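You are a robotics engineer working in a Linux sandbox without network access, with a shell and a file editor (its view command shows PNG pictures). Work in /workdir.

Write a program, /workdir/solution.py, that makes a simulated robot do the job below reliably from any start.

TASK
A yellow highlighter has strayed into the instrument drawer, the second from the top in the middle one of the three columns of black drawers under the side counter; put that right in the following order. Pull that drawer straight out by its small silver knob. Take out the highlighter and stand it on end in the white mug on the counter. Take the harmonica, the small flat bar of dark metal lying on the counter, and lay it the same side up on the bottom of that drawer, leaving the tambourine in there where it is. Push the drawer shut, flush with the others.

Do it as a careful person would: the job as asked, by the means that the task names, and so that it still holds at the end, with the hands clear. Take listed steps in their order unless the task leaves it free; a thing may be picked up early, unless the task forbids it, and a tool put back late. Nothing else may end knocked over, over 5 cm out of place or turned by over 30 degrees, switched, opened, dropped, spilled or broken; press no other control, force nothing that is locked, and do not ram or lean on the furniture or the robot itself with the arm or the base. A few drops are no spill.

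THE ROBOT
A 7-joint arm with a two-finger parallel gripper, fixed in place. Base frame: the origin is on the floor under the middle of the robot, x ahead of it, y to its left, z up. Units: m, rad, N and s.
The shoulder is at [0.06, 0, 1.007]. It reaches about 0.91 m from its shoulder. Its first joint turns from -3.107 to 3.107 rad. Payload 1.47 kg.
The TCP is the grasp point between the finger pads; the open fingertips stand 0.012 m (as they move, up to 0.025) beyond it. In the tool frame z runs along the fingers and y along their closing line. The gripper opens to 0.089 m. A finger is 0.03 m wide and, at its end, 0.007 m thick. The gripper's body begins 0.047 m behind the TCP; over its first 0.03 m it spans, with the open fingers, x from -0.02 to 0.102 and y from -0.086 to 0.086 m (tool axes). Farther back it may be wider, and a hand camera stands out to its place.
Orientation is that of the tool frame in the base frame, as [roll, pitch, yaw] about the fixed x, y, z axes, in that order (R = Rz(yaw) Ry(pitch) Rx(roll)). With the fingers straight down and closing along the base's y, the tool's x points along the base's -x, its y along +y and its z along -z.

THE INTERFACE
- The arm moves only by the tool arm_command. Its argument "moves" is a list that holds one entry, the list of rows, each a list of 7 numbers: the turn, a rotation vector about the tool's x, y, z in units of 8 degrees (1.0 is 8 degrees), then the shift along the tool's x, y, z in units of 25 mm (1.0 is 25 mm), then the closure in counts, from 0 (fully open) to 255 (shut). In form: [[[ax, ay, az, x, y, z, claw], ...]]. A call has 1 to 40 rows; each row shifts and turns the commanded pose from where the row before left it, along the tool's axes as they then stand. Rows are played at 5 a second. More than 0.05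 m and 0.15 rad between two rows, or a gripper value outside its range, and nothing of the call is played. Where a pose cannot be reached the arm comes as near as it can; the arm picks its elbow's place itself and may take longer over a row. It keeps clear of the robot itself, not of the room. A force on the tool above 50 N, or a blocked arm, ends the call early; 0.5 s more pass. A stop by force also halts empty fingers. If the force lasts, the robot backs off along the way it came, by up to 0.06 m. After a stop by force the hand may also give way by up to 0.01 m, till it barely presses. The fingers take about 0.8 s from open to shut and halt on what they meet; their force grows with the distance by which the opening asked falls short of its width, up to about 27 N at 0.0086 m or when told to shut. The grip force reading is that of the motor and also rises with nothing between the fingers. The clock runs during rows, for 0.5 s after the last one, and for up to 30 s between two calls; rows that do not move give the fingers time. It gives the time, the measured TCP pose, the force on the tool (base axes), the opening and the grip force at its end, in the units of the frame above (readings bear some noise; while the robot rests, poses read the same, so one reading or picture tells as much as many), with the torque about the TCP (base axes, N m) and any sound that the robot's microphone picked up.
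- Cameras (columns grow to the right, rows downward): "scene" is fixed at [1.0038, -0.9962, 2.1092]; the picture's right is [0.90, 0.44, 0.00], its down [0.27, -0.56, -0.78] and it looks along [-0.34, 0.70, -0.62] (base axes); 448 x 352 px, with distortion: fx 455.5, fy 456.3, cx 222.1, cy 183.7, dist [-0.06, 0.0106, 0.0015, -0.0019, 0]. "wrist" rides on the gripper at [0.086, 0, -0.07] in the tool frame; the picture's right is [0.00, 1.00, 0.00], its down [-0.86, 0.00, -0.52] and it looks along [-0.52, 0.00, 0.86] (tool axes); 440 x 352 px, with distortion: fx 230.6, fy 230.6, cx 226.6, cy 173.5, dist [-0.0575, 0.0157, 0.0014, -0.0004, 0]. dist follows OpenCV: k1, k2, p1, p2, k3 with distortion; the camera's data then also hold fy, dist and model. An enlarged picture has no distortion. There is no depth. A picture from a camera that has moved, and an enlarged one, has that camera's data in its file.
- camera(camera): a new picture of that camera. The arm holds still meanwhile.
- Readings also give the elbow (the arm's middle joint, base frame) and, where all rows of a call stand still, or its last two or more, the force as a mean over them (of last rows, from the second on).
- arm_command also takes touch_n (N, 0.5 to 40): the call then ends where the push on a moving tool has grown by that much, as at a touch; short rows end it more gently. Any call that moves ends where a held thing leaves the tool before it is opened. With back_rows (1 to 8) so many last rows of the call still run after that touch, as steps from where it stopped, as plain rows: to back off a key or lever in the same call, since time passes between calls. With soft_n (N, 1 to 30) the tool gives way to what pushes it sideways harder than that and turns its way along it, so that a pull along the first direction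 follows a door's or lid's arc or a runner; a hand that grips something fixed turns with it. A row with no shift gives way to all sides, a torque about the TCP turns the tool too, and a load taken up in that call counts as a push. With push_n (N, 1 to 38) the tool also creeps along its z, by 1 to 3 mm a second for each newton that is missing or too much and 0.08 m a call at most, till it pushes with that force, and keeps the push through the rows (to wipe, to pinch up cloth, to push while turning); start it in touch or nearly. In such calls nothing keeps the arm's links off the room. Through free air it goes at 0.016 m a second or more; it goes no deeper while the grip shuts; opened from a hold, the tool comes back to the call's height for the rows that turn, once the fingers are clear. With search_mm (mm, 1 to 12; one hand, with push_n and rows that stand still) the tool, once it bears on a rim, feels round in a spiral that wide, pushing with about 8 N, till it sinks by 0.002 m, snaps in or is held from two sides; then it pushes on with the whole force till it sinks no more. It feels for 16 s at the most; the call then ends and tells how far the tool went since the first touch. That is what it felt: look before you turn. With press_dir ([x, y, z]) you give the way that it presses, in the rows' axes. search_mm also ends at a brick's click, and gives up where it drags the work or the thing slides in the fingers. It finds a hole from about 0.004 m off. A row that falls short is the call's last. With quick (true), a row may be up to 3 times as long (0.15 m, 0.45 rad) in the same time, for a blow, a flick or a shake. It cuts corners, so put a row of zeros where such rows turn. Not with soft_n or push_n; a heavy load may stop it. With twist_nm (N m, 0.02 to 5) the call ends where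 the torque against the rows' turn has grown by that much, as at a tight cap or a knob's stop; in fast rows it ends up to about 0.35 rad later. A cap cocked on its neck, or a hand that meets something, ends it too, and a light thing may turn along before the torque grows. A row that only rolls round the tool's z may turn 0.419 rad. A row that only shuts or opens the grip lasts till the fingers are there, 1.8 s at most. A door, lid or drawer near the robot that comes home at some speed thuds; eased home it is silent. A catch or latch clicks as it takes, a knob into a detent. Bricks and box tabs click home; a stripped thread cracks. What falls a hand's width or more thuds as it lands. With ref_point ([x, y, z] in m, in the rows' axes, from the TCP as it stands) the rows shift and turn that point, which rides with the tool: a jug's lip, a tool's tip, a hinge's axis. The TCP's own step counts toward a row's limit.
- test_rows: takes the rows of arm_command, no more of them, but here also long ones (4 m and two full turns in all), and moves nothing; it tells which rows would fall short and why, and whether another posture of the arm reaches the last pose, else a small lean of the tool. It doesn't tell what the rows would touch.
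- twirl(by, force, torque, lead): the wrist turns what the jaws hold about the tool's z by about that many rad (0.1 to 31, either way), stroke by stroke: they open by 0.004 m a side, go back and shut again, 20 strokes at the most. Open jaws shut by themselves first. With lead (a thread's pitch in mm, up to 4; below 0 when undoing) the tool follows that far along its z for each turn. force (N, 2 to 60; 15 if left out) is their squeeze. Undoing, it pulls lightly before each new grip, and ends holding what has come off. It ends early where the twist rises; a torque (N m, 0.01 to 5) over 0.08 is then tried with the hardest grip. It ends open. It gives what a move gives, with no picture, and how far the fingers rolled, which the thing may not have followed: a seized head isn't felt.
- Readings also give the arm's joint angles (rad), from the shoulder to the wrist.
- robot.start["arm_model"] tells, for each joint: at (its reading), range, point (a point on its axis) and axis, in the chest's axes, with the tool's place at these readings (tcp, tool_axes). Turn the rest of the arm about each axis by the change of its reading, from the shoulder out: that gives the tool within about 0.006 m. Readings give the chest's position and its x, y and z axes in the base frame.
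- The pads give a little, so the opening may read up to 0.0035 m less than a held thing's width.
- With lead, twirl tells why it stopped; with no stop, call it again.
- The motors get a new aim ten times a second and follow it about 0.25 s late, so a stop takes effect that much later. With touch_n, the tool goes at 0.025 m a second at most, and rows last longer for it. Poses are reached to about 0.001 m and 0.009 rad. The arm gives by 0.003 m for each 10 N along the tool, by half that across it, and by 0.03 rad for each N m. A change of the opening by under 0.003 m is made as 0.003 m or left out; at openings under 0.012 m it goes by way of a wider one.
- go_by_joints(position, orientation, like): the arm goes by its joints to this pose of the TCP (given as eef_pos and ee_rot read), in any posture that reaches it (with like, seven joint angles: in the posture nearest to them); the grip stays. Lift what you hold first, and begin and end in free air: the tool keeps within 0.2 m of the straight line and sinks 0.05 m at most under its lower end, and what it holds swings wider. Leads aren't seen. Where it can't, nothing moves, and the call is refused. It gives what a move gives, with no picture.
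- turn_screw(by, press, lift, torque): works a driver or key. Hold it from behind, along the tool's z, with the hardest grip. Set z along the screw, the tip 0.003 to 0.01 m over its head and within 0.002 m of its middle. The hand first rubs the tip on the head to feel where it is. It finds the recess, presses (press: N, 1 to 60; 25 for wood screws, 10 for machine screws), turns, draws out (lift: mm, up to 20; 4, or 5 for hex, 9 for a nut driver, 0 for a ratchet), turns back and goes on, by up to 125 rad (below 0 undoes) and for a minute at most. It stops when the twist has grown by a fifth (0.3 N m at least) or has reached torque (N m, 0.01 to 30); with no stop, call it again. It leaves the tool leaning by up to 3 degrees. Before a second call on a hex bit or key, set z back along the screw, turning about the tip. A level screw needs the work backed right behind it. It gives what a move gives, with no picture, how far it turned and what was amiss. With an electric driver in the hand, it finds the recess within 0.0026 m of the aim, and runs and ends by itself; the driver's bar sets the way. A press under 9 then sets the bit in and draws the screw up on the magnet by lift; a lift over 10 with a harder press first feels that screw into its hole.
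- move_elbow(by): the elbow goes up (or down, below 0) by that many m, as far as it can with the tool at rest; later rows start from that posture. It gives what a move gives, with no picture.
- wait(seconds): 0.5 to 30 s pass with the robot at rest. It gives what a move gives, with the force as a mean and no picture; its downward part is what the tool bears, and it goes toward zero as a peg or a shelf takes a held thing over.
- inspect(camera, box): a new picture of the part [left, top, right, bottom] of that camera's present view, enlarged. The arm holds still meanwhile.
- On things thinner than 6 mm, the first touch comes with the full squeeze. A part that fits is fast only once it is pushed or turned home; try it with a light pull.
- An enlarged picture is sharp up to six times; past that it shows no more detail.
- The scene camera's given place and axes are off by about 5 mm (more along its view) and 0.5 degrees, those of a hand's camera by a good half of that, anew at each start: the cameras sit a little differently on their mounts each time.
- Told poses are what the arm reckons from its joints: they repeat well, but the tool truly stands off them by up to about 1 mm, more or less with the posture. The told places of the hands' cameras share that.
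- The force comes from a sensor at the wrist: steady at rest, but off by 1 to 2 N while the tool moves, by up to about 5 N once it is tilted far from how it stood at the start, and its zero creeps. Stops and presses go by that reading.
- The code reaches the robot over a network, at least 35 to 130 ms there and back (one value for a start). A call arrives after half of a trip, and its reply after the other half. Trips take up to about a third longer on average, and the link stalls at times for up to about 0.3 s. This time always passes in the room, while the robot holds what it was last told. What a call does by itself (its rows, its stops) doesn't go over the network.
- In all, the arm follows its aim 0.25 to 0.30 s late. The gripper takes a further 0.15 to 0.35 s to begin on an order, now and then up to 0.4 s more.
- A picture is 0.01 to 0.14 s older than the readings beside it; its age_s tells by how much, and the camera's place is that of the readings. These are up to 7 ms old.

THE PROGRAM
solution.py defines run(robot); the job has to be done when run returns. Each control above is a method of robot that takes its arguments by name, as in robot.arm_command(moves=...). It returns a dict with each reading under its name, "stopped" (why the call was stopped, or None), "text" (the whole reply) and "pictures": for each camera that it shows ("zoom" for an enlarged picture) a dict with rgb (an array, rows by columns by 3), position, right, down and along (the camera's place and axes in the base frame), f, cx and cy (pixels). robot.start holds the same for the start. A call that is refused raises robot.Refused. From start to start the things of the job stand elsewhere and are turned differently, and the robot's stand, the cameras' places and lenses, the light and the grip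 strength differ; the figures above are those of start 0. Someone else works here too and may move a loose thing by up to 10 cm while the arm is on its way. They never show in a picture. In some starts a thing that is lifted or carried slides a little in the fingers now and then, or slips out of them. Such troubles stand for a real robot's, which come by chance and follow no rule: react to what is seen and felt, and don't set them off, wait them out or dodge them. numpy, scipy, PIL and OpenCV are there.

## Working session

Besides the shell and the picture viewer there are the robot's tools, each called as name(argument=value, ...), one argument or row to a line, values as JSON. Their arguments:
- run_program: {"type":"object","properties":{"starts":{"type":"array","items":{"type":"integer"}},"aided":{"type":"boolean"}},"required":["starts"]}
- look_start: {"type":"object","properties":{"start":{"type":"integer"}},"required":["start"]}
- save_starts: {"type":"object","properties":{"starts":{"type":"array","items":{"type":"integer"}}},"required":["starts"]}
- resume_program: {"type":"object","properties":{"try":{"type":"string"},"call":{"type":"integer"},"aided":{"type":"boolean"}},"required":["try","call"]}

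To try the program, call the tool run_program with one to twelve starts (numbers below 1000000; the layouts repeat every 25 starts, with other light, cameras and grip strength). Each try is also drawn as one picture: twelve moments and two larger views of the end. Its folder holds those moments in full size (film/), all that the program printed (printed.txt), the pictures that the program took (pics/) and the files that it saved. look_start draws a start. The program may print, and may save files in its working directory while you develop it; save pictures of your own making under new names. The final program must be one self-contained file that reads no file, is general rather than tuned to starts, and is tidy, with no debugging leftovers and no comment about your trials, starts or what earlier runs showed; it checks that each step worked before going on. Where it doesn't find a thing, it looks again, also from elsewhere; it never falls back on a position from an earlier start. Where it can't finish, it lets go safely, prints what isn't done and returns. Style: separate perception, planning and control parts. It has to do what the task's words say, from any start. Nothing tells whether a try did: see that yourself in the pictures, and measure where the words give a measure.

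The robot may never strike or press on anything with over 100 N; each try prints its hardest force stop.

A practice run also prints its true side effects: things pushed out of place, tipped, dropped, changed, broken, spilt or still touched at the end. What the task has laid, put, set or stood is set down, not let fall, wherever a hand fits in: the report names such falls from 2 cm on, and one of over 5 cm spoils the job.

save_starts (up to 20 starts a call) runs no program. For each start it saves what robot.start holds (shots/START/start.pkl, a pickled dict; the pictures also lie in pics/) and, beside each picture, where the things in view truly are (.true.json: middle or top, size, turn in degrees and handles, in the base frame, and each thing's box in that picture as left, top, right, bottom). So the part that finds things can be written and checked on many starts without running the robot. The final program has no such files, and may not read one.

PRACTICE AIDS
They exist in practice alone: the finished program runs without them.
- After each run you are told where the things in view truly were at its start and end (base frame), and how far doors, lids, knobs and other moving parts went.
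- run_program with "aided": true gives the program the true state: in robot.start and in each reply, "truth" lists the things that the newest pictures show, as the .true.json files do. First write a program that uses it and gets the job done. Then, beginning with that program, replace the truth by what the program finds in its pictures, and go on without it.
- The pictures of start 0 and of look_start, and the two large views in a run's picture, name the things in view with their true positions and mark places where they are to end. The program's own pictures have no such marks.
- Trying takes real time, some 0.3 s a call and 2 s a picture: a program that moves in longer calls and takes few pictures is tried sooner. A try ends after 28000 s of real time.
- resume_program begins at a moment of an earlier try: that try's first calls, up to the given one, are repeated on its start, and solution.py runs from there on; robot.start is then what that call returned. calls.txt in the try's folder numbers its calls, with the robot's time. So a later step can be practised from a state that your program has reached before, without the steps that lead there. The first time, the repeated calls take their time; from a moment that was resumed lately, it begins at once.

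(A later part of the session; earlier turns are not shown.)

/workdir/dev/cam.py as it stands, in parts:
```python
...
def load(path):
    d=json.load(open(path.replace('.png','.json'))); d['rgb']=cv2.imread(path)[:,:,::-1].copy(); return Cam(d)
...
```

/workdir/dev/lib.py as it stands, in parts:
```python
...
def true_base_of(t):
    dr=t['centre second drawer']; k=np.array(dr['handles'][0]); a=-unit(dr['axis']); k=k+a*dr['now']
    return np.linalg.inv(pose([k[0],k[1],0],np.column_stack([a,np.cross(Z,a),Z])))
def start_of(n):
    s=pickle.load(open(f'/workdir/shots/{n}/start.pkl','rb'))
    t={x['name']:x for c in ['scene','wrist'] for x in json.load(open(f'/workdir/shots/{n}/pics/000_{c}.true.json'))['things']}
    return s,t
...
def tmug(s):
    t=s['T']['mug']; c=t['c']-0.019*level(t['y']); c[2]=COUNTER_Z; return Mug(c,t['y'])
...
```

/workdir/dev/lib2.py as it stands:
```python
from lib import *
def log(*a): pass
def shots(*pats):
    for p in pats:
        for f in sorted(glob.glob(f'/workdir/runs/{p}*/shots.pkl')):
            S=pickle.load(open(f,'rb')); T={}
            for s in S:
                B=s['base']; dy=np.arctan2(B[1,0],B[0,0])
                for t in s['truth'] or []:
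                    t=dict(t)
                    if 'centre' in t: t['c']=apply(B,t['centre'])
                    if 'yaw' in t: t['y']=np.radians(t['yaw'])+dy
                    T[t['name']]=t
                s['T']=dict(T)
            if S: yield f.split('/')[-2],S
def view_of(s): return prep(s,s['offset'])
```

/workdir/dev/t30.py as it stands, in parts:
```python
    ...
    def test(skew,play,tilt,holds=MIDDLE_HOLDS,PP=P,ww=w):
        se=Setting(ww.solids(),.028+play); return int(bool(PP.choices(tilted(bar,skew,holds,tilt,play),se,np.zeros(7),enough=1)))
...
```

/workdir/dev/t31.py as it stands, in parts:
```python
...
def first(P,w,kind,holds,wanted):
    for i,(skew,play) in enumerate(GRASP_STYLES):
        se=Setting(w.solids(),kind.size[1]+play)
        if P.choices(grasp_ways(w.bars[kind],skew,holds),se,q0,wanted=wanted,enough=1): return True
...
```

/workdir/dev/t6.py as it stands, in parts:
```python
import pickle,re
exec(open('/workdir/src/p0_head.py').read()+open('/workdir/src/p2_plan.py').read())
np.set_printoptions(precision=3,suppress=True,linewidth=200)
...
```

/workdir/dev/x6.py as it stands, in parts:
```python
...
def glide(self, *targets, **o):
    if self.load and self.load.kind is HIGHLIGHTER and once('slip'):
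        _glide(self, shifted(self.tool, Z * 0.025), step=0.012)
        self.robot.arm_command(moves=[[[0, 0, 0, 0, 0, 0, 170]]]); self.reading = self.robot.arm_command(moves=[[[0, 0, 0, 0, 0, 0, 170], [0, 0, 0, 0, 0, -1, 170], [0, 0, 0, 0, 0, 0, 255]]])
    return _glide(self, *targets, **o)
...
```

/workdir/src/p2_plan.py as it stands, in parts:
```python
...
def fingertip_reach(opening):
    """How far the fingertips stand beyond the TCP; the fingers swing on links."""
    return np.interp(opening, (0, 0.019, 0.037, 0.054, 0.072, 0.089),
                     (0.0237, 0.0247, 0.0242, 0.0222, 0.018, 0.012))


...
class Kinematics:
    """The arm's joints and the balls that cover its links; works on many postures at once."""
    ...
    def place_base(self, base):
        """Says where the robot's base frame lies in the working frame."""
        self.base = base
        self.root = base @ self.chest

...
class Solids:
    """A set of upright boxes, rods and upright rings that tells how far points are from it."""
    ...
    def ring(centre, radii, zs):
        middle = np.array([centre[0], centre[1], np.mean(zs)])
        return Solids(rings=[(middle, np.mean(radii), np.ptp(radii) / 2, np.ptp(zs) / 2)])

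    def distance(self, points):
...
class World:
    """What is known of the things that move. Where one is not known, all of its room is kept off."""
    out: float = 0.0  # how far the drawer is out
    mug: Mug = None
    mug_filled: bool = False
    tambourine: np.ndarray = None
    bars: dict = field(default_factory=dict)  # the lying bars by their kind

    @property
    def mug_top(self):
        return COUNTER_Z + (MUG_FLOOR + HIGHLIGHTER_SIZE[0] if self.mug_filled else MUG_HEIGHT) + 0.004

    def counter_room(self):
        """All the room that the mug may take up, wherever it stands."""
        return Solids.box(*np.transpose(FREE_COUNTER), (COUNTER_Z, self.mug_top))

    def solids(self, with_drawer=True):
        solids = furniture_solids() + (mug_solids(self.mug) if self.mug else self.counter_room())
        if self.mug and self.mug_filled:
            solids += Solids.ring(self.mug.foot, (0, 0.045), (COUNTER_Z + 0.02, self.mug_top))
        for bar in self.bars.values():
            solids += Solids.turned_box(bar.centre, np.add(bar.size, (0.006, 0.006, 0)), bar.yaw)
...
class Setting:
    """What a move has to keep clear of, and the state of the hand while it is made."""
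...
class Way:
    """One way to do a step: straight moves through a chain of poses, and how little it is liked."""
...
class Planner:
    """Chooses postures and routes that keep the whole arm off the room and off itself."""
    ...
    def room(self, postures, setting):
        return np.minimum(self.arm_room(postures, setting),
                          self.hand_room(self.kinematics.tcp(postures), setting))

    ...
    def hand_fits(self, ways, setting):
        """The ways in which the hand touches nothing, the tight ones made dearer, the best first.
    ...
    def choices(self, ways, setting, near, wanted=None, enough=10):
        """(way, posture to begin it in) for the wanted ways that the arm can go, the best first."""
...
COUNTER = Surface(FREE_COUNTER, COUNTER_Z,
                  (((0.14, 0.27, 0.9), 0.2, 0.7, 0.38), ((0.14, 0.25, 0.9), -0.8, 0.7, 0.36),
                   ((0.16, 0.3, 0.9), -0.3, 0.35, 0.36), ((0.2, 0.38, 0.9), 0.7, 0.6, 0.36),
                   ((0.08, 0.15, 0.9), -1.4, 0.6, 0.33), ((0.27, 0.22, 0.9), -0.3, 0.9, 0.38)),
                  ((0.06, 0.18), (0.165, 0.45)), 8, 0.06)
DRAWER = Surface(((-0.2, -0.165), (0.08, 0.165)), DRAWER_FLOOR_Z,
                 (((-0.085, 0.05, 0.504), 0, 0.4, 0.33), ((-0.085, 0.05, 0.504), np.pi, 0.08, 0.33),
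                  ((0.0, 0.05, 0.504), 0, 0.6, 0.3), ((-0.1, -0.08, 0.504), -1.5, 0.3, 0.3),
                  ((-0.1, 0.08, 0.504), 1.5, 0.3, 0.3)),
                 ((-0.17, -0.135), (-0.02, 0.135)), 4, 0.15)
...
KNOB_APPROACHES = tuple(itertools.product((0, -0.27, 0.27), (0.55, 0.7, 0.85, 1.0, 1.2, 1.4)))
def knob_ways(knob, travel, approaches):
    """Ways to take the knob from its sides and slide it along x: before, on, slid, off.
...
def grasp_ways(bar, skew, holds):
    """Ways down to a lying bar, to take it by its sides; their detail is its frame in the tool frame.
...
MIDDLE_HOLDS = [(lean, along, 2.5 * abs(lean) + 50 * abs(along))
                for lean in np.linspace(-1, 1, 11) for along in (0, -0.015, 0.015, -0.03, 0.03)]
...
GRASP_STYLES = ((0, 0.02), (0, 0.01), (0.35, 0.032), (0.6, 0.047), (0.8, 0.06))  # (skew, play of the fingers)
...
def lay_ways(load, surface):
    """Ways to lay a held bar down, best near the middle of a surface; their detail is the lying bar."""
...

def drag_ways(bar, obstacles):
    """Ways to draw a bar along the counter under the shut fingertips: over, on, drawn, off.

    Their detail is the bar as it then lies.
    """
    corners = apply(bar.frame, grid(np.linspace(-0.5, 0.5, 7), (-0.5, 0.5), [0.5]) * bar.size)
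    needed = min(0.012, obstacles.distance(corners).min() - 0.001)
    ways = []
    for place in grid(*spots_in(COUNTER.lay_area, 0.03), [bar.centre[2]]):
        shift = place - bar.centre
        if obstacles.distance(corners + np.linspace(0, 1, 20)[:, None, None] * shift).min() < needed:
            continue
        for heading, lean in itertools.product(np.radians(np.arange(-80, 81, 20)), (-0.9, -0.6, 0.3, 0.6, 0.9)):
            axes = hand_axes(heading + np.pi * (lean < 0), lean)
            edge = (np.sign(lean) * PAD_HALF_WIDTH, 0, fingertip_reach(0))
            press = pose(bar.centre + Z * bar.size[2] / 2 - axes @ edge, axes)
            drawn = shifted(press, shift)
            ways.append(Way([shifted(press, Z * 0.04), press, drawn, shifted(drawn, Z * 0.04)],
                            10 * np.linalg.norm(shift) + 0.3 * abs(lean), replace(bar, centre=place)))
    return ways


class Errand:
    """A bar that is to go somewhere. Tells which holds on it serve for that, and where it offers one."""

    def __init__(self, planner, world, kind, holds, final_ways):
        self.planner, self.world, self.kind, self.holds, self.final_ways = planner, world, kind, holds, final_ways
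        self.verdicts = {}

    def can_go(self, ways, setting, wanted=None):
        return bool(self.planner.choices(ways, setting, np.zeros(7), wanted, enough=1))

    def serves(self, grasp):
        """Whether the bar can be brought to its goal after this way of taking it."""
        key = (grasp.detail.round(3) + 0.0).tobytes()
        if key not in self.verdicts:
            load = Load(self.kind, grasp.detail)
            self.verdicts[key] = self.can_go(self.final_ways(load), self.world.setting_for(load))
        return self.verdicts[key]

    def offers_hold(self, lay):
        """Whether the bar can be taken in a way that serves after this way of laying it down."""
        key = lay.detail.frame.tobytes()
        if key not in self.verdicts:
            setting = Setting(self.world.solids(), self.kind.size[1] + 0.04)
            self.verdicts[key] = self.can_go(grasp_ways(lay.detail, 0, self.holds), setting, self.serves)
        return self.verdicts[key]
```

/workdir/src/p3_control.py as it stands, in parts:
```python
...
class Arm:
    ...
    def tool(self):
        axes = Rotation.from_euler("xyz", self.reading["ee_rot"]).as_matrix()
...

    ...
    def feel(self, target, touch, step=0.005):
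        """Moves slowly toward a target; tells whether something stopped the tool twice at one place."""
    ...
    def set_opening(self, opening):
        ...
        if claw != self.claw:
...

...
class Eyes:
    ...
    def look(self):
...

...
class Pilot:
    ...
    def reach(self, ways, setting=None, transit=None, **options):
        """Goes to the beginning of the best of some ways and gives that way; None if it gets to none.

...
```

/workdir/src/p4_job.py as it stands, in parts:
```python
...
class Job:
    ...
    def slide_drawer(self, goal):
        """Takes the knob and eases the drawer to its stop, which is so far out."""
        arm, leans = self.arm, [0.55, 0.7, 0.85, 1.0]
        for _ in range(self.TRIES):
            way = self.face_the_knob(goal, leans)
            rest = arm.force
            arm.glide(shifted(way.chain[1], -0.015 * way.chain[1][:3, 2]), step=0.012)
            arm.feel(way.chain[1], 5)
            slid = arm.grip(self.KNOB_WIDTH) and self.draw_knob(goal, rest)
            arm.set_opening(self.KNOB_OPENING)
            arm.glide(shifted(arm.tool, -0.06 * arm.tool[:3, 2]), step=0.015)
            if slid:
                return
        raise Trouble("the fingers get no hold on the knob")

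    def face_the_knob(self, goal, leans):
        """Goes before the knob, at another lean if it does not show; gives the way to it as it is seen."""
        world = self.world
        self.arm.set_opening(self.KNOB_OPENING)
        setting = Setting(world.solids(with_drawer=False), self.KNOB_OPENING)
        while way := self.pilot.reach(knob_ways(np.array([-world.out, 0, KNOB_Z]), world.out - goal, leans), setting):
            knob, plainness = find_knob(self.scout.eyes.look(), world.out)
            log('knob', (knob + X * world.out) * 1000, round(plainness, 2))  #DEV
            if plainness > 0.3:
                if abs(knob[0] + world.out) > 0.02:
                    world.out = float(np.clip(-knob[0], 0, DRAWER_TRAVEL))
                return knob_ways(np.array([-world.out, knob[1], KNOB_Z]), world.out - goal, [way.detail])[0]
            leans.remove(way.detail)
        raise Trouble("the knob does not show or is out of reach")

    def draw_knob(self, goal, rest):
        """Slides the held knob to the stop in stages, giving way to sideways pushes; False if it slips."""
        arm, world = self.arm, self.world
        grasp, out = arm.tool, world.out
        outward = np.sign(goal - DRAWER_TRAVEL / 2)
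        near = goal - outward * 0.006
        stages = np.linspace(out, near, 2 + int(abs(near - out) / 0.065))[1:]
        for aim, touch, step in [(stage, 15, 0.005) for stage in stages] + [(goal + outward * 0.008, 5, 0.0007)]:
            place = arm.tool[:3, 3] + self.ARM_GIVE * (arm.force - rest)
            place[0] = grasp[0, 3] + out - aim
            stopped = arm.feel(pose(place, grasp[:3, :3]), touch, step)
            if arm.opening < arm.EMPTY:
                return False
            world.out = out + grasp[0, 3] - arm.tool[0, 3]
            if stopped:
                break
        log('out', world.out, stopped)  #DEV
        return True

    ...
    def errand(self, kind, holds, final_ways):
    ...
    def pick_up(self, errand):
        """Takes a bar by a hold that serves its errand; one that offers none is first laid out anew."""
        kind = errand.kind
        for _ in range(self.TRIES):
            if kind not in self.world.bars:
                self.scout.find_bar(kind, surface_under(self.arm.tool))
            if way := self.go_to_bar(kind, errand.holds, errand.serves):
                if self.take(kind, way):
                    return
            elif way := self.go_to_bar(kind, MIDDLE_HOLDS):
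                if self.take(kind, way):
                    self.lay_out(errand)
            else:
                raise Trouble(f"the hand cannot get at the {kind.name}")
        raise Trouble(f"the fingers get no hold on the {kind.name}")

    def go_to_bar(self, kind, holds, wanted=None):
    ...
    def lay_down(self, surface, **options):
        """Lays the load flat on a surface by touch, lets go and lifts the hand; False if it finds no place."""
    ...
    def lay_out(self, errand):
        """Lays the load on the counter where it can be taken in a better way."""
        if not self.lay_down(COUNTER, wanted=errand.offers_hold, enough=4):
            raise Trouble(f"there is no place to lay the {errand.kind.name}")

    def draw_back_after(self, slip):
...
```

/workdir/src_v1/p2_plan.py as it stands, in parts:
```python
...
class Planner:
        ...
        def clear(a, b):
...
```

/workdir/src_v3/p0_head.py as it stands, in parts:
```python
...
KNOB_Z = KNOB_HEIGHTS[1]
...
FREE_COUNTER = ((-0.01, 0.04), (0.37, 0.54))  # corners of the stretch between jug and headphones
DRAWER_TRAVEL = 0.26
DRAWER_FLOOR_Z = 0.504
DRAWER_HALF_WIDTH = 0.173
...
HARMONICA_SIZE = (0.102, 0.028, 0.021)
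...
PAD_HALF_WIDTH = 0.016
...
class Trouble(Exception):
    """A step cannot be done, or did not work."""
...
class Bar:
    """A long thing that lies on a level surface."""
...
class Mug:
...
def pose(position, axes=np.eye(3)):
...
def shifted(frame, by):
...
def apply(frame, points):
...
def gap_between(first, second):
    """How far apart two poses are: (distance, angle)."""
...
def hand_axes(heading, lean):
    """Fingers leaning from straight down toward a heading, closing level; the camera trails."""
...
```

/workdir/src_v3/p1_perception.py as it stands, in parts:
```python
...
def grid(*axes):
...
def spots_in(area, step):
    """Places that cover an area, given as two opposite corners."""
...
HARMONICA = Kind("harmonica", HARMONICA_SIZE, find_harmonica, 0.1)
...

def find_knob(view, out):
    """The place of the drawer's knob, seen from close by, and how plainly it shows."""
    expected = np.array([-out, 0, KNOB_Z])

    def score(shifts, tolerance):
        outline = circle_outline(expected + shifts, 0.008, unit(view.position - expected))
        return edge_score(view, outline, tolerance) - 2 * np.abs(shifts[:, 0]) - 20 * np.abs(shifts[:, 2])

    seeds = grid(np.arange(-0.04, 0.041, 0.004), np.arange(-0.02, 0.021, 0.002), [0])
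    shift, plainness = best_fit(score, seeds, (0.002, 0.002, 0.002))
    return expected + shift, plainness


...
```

```bash
cd /workdir; python3 - <<'E'
p='src/p2_plan.py'; s=open(p).read()
a=s.index('def drag_ways'); b=s.index('class Errand:')
s=s[:a]+'''def press_ways(bar):
    """Ways down onto a bar's top with the edge of the shut fingertips."""
    ways = []
    for heading, lean, along in itertools.product(np.radians(np.arange(-100, 101, 20)),
                                                  (-0.9, -0.6, -0.3, 0.3, 0.6, 0.9), (0, -0.035, 0.035)):
        axes = hand_axes(heading + np.pi * (lean < 0), lean)
        edge = (np.sign(lean) * PAD_HALF_WIDTH, 0, fingertip_reach(0))
        press = pose(apply(bar.frame, (along, 0, bar.size[2] / 2)) - axes @ edge, axes)
        ways.append(Way([shifted(press, Z * 0.04), press], 0.3 * abs(lean) + 30 * abs(along)))
    return ways


def clear_slides(bar, room):
    """Clear tracks for sliding a bar over the counter, straight or sideways first; the shortest first.

    A track is the bar's shift at its bend and at its end.
    """
    rim = apply(bar.frame, grid(np.linspace(-0.5, 0.5, 7), (-0.5, 0.5), [0.5]) * bar.size)
    needed = min(0.01, room.distance(rim).min() - 0.002)
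    tracks = []
    for end in grid(*spots_in(SLIDING_ROOM, 0.03), [bar.centre[2]]) - bar.centre:
        for bend in (end / 2, end * Y):
            shifts = np.vstack([np.linspace(0, bend, 12), np.linspace(bend, end, 12)])
            if room.distance(rim + shifts[:, None]).min() > needed:
                tracks.append((bend, end))
                break
    return sorted(tracks, key=lambda track: np.linalg.norm(track[1]))


'''+s[b:]
a=s.index('    def offers_hold')
s=s[:a]+'''    def offers_hold(self, bar):
        """Whether the bar can be taken in a way that serves once it lies like this."""
        setting = Setting(self.world.solids(), self.kind.size[1] + 0.04)
        return self.can_go(grasp_ways(bar, 0, self.holds), setting, self.serves)

    def drag_ways(self, bar, setting):
        """Ways to draw the bar under the shut fingertips to where it offers a hold: over, on, bend, end, off."""
        presses = [way for way in self.planner.hand_fits(press_ways(bar), setting) if self.can_go([way], setting)]
        tracks = (track for track in clear_slides(bar, setting.room)
                  if self.offers_hold(replace(bar, centre=bar.centre + track[1])))
        return [Way(press.chain + [shifted(press.chain[1], shift) for shift in (bend, end, end + Z * 0.04)],
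                    press.cost + 10 * np.linalg.norm(end))
                for bend, end in itertools.islice(tracks, 16) for press in presses[:30]]


'''
open(p,'w').write(s)
p='src/p0_head.py'; s=open(p).read()
s=s.replace("DRAWER_TRAVEL = 0.26\n","SLIDING_ROOM = ((0.05, 0.12), (0.23, 0.45))  # the part of it that a thing may be drawn to\nDRAWER_TRAVEL = 0.26\n")
open(p,'w').write(s)
p='src/p4_job.py'; s=open(p).read()
s=s.replace("arm, leans = self.arm, [0.55, 0.7, 0.85, 1.0]","arm, approaches = self.arm, list(KNOB_APPROACHES)")
s=s.replace("self.face_the_knob(goal, leans)","self.face_the_knob(goal, approaches)")
a=s.index('    def face_the_knob'); b=s.index('    def draw_knob')
s=s[:a]+'''    def face_the_knob(self, goal, approaches):
        """Goes before the knob, from another side if it does not show; gives the way to it as it is seen."""
        world = self.world
        self.arm.set_opening(self.KNOB_OPENING)
        setting = Setting(world.solids(with_drawer=False), self.KNOB_OPENING)
        while way := self.pilot.reach(knob_ways(world.knob, world.out - goal, approaches), setting):
            seen, plainness = find_knob(self.scout.eyes.look(), world.knob)
            log('knob', (seen - world.knob) * 1000, round(plainness, 2), way.detail)  #DEV
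            if plainness > 0.3:
                if abs(seen[0] + world.out) > 0.02:
                    world.out = float(np.clip(-seen[0], 0, DRAWER_TRAVEL))
                side = way.chain[0][:3, 1]
                return knob_ways(world.knob + side * (side @ (seen - world.knob)), world.out - goal, [way.detail])[0]
            approaches.remove(way.detail)
        raise Trouble("the knob does not show or is out of reach")

'''+s[b:]
s=s.replace('''        """Takes a bar by a hold that serves its errand; one that offers none is first laid out anew."""''','''        """Takes a bar by a hold that serves its errand; one that offers none is first brought to a better place."""''')
s=s.replace('''            else:
                raise Trouble(f"the hand cannot get at the {kind.name}")
''','''            elif not self.drag_out(errand):
                raise Trouble(f"the hand cannot get at the {kind.name}")
''')
s=s.replace('''        if not self.lay_down(COUNTER, wanted=errand.offers_hold, enough=4):
            raise Trouble(f"there is no place to lay the {errand.kind.name}")
''','''        if not self.lay_down(COUNTER, wanted=lambda way: errand.offers_hold(way.detail), enough=4):
            raise Trouble(f"there is no place to lay the {errand.kind.name}")

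    def drag_out(self, errand):
        """Draws a bar that the open fingers cannot get round to a freer place; False if there is no way."""
        arm = self.arm
        arm.set_opening(0)
        transit = self.pilot.setting()
        bar = self.world.bars.pop(errand.kind)
        setting = self.pilot.setting()
        way = bar.ground > DRAWER_FLOOR_Z + 0.1 and self.pilot.reach(errand.drag_ways(bar, setting), setting, transit)
        if not way:
            return False
        _, press, bend, end, _ = way.chain
        log('drag', press[:3, 3] - bar.centre, bend[:3, 3] - press[:3, 3], end[:3, 3] - press[:3, 3])  #DEV
        if arm.feel(shifted(press, -Z * 0.008), 3, 0.003) and gap_between(arm.tool, press)[0] < 0.008:
            sink = Z * (arm.tool[2, 3] - press[2, 3] - 0.0015)
            arm.glide(*(shifted(tool, sink) for tool in (press, bend, end)), step=0.006)
        arm.glide(shifted(arm.tool, Z * 0.04), step=0.012)
        return True
''')
open(p,'w').write(s)
p='src/p2_plan.py'; s=open(p).read()
s=s.replace('''    @property
    def mug_top(self):''','''    @property
    def knob(self):
        return np.array([-self.out, 0, KNOB_Z])

    @property
    def mug_top(self):''')
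open(p,'w').write(s)
p='src/p1_perception.py'; s=open(p).read()
s=s.replace('''def find_knob(view, out):
    """The place of the drawer's knob, seen from close by, and how plainly it shows."""
    expected = np.array([-out, 0, KNOB_Z])
''','''def find_knob(view, expected):
    """The place of the drawer's knob, seen from close by, and how plainly it shows."""
''')
open(p,'w').write(s)
E
cat > dev/t34.py <<'E'
from lib2 import *
ST=[start_of(n) for n in range(15)]; np.set_printoptions(precision=2)
for n,mf,my,bc,by in pickle.load(open(f'bad{sys.argv[1]}.pkl','rb'))[1][:40]:
    s,t=ST[n]; B=true_base_of(t); K=Kinematics(s); K.place_base(B); P=Planner(K)
    mug=Mug(mf,my); bar=Bar(bc,by,HARMONICA_SIZE)
    w=World(.26,mug,True,np.array([-.026,-.06])); t0=time.time()
    e=Errand(P,w,HARMONICA,MIDDLE_HOLDS,lambda load: lay_ways(load,DRAWER)); se=Setting(w.solids(),0)
    w.bars[HARMONICA]=bar; sk=bool(P.choices(grasp_ways(bar,.8,MIDDLE_HOLDS),Setting(w.solids(),.088),np.zeros(7),enough=1)); w.bars.clear()
    ways=e.drag_ways(bar,se); b=P.choices(ways,se,np.zeros(7),enough=1)
    print('OK' if b else 'sk' if sk else 'NO',n,mf[:2],bc[:2],round(by,1),len(clear_slides(bar,se.room)),len(ways),b and (b[0][0].chain[3][:2,3]-b[0][0].chain[1][:2,3]),round(time.time()-t0,1),flush=True)
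E
cd dev; export OMP_NUM_THREADS=1 OPENBLAS_NUM_THREADS=1; (timeout 550 python3 t34.py 1 >/tmp/a.txt & timeout 550 python3 t34.py 2 > /tmp/b.txt; wait); cat /tmp/[ab].txt | cut -c1-2 | sort | uniq -c; grep -h '^NO' /tmp/[ab].txt; awk '{print $NF}' /tmp/[ab].txt | sort -n | awk '{a[NR]=$1} END {print a[int(NR/2)], a[NR]}'
```

```text
     32 NO
     46 OK
      2 sk
NO 2 [0.11 0.32] [0.23 0.33] 1.3 34 16 [] 7.6
NO 11 [0.15 0.22] [0.24 0.17] 1.6 36 16 [] 4.0
NO 8 [0.17 0.21] [0.22 0.14] 0.3 8 0 [] 2.4
NO 0 [0.08 0.27] [0.18 0.21] 1.5 57 32 [] 2.1
NO 3 [0.12 0.37] [0.23 0.39] 0.7 42 0 [] 12.3
NO 7 [0.16 0.24] [0.24 0.15] 0.4 16 40 [] 8.4
NO 4 [0.16 0.34] [0.23 0.34] 1.6 32 28 [] 6.2
NO 2 [0.13 0.23] [0.25 0.21] 2.9 42 32 [] 4.8
NO 0 [0.1  0.32] [0.2  0.38] 0.6 17 0 [] 1.0
NO 12 [0.2  0.26] [0.24 0.16] 0.1 15 30 [] 4.4
NO 0 [0.16 0.34] [0.23 0.31] 0.9 34 12 [] 1.4
NO 5 [0.17 0.26] [0.19 0.16] 0.9 14 0 [] 2.0
NO 13 [0.13 0.2 ] [0.25 0.13] 1.5 39 16 [] 2.9
NO 1 [0.13 0.25] [0.24 0.26] 2.3 37 0 [] 3.1
NO 0 [0.1  0.24] [0.15 0.18] 1.1 23 0 [] 0.7
NO 0 [0.13 0.36] [0.24 0.38] 1.7 38 0 [] 1.8
NO 12 [0.05 0.2 ] [0.15 0.17] 1.4 59 64 [] 6.7
NO 2 [0.1  0.34] [0.21 0.33] 2.0 41 45 [] 4.4
NO 0 [0.13 0.36] [0.21 0.35] 1.6 45 0 [] 1.8
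NO 5 [0.09 0.22] [0.21 0.15] 0.2 12 0 [] 1.6
NO 5 [0.1  0.35] [0.23 0.36] 1.5 49 84 [] 6.2
NO 0 [0.09 0.18] [0.19 0.22] 2.2 56 0 [] 3.4
NO 3 [0.1  0.23] [0.18 0.14] 0.3 18 6 [] 3.4
NO 13 [0.15 0.32] [0.24 0.3 ] 1.9 30 120 [] 4.9
NO 8 [0.12 0.23] [0.17 0.18] 0.9 18 0 [] 2.8
NO 8 [0.12 0.36] [0.24 0.37] 1.8 38 176 [] 5.7
NO 10 [0.12 0.22] [0.22 0.18] 2.8 13 4 [] 3.1
NO 9 [0.13 0.23] [0.25 0.21] 0.2 44 64 [] 4.6
NO 0 [0.1  0.27] [0.22 0.3 ] 2.9 33 0 [] 2.9
NO 0 [0.11 0.18] [0.22 0.17] 2.1 52 0 [] 3.6
NO 10 [0.13 0.34] [0.24 0.31] 1.5 28 36 [] 6.2
NO 6 [0.13 0.26] [0.23 0.17] 1.1 28 48 [] 3.0
4.6 19.2
```

```bash
cd /workdir; cat > dev/t38.py <<'E'
from lib2 import *
for r,S in shots('016','017','018','019'):
    s=[s for s in S if s['tag']=='mug_is_filled'][-1]; T=s['T']; m=tmug(s)
    print(r[4:],T['highlighter']['tilt'],((T['highlighter']['c']-m.foot)*1000).round(0),end=' | ')
E
cat > dev/t34.py <<'E'
from lib2 import *
ST=[start_of(n) for n in range(15)]; np.set_printoptions(precision=2)
H2=[(lean, along, 2.5*abs(lean)+50*abs(along)) for lean in np.linspace(-1.2,1.2,25) for along in (0,-.015,.015,-.03,.03)]
for n,mf,my,bc,by in pickle.load(open(f'bad{sys.argv[1]}.pkl','rb'))[1][:60]:
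    s,t=ST[n]; B=true_base_of(t); K=Kinematics(s); K.place_base(B); P=Planner(K)
    mug=Mug(mf,my); bar=Bar(bc,by,HARMONICA_SIZE)
    w=World(.26,mug,False,np.array([-.026,-.06])); t0=time.time(); so=w.solids
    w.solids=lambda: so()+Solids.ring(mf,(0,.016),(.9,1.013))
    e=Errand(P,w,HARMONICA,MIDDLE_HOLDS,lambda load: lay_ways(load,DRAWER)); se=Setting(w.solids(),0)
    w.bars[HARMONICA]=bar; test=lambda H,styles: any(P.choices(grasp_ways(bar,a,H),Setting(w.solids(),.028+b),np.zeros(7),enough=1) for a,b in styles)
    if test(MIDDLE_HOLDS,GRASP_STYLES[:4]): print('sl'); continue
    if test(MIDDLE_HOLDS,GRASP_STYLES[4:]): print('sk'); continue
    fi=test(H2,GRASP_STYLES); w.bars.clear()
    ways=e.drag_ways(bar,se); b=P.choices(ways,se,np.zeros(7),enough=1)
    print('bo' if fi and b else 'fi' if fi else 'dr' if b else 'NO',n,mf[:2],bc[:2],round(by,1),len(clear_slides(bar,se.room)),len(ways),round(time.time()-t0,1),flush=True)
E
cd dev; python3 t38.py; echo; export OMP_NUM_THREADS=1 OPENBLAS_NUM_THREADS=1; (timeout 550 python3 t34.py 1 >/tmp/a.txt & timeout 550 python3 t34.py 2 > /tmp/b.txt; wait); cat /tmp/[ab].txt | cut -c1-2 | sort | uniq -c; grep -h '^NO' /tmp/[ab].txt
```

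```text
start2 180 [ 2.  3. 75.] | start3 180 [ 4. -1. 75.] | start5 180 [-1. -0. 75.] | start6 180 [ 4.  1. 75.] | start7 180 [ 3.  1. 75.] | start9 180 [ 1. -4. 75.] | start11 180 [ 1. -2. 75.] | start12 180 [-1. -2. 75.] | start13 180 [ 3. -1. 75.] | start14 180 [ 2.  1. 75.] | start25 180 [ 6.  0. 75.] | start26 180 [ 1. -4. 75.] | start27 180 [ 4.  2. 75.] | start28 180 [ 3.  0. 75.] | start29 180 [ 6. -1. 75.] | start30 180 [ 2. -1. 75.] | start31 180 [ 3. -1. 75.] | start32 180 [ 5. -3. 75.] | start33 180 [ 2. -3. 75.] | start34 180 [-1. -1. 75.] | start36 180 [ 0. -1. 75.] | start37 180 [ 1.  2. 75.] | start35 180 [ 1. -2. 75.] | start38 180 [ 2. -1. 75.] | start39 158 [-15.  13.  74.] | 
     27 NO
      7 bo
     17 dr
      2 fi
     31 sk
     36 sl
NO 2 [0.11 0.32] [0.23 0.33] 1.3 37 24 9.9
NO 8 [0.17 0.21] [0.22 0.14] 0.3 9 0 4.1
NO 4 [0.16 0.34] [0.23 0.34] 1.6 32 32 3.6
NO 0 [0.1  0.32] [0.2  0.38] 0.6 48 15 3.0
NO 12 [0.2  0.26] [0.24 0.16] 0.1 15 45 4.8
NO 0 [0.16 0.34] [0.23 0.31] 0.9 38 20 2.9
NO 5 [0.17 0.26] [0.19 0.16] 0.9 14 0 3.3
NO 1 [0.13 0.25] [0.24 0.26] 2.3 38 16 3.0
NO 0 [0.1  0.24] [0.15 0.18] 1.1 24 0 0.9
NO 0 [0.13 0.36] [0.24 0.38] 1.7 38 0 2.3
NO 7 [0.15 0.16] [0.24 0.13] 1.6 39 0 3.4
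NO 3 [0.11 0.13] [0.21 0.14] 2.3 38 16 3.8
NO 10 [0.14 0.23] [0.21 0.15] 1.6 12 0 0.9
NO 2 [0.1  0.34] [0.21 0.33] 2.0 41 75 3.7
NO 0 [0.13 0.36] [0.21 0.35] 1.6 45 0 1.9
NO 5 [0.09 0.22] [0.21 0.15] 0.2 12 0 2.0
NO 8 [0.12 0.23] [0.17 0.18] 0.9 18 0 4.6
NO 0 [0.1  0.27] [0.22 0.3 ] 2.9 33 0 2.9
NO 0 [0.11 0.18] [0.22 0.17] 2.1 52 0 3.9
NO 10 [0.13 0.34] [0.24 0.31] 1.5 29 36 5.4
NO 6 [0.13 0.26] [0.23 0.17] 1.1 33 64 3.2
NO 0 [0.13 0.28] [0.21 0.25] 1.5 49 22 2.2
NO 8 [0.13 0.18] [0.24 0.15] 0.5 4 0 0.7
NO 12 [0.09 0.18] [0.2  0.13] 0.5 11 0 1.4
NO 0 [0.14 0.25] [0.25 0.2 ] 1.8 38 8 1.5
NO 3 [0.15 0.24] [0.22 0.17] 3.0 10 20 3.0
NO 0 [0.13 0.23] [0.24 0.2 ] 2.5 41 0 2.7
```

```bash
cd /workdir; ls; ls dev src; wc -l src/*.py; cat dev/build.sh
```

```text
dev
pics
runs
shots
solution.py
src
src_v1
src_v2
src_v3
start0
dev:
__pycache__
bad1.pkl
bad2.pkl
base.py
build.sh
cam.py
fake.py
hooks.py
lib.py
lib2.py
mont.py
show.py
sum.py
t1.py
t10.py
t11.py
t12.py
t13.py
t14.py
t15.py
t16.py
t17.py
t18.py
t19.py
t2.py
t20.py
t21.py
t22.py
t23.py
t24.py
t25.py
t26.py
t27.py
t28.py
t29.py
t3.py
t30.py
t31.py
t32.py
t33.py
t34.py
t35.py
t36.py
t37.py
t38.py
t4.py
t5.py
t6.py
t7.py
t8.py
t9.py
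x1.py
x2.py
x5.py
x6.py
x7.py

src:
p0_head.py
p1_perception.py
p2_plan.py
p3_control.py
p4_job.py
   140 src/p0_head.py
   545 src/p1_perception.py
   772 src/p2_plan.py
   188 src/p3_control.py
   446 src/p4_job.py
  2091 total
#!/bin/bash
# usage: build.sh [experiment file]   |   build.sh final
cd /workdir
if [ "$1" = final ]; then cat src/p*.py | grep -v '#DEV' > solution.py
else cat src/p*.py dev/hooks.py $1 > solution.py; fi
python3 -m py_compile solution.py && rm -rf __pycache__
```

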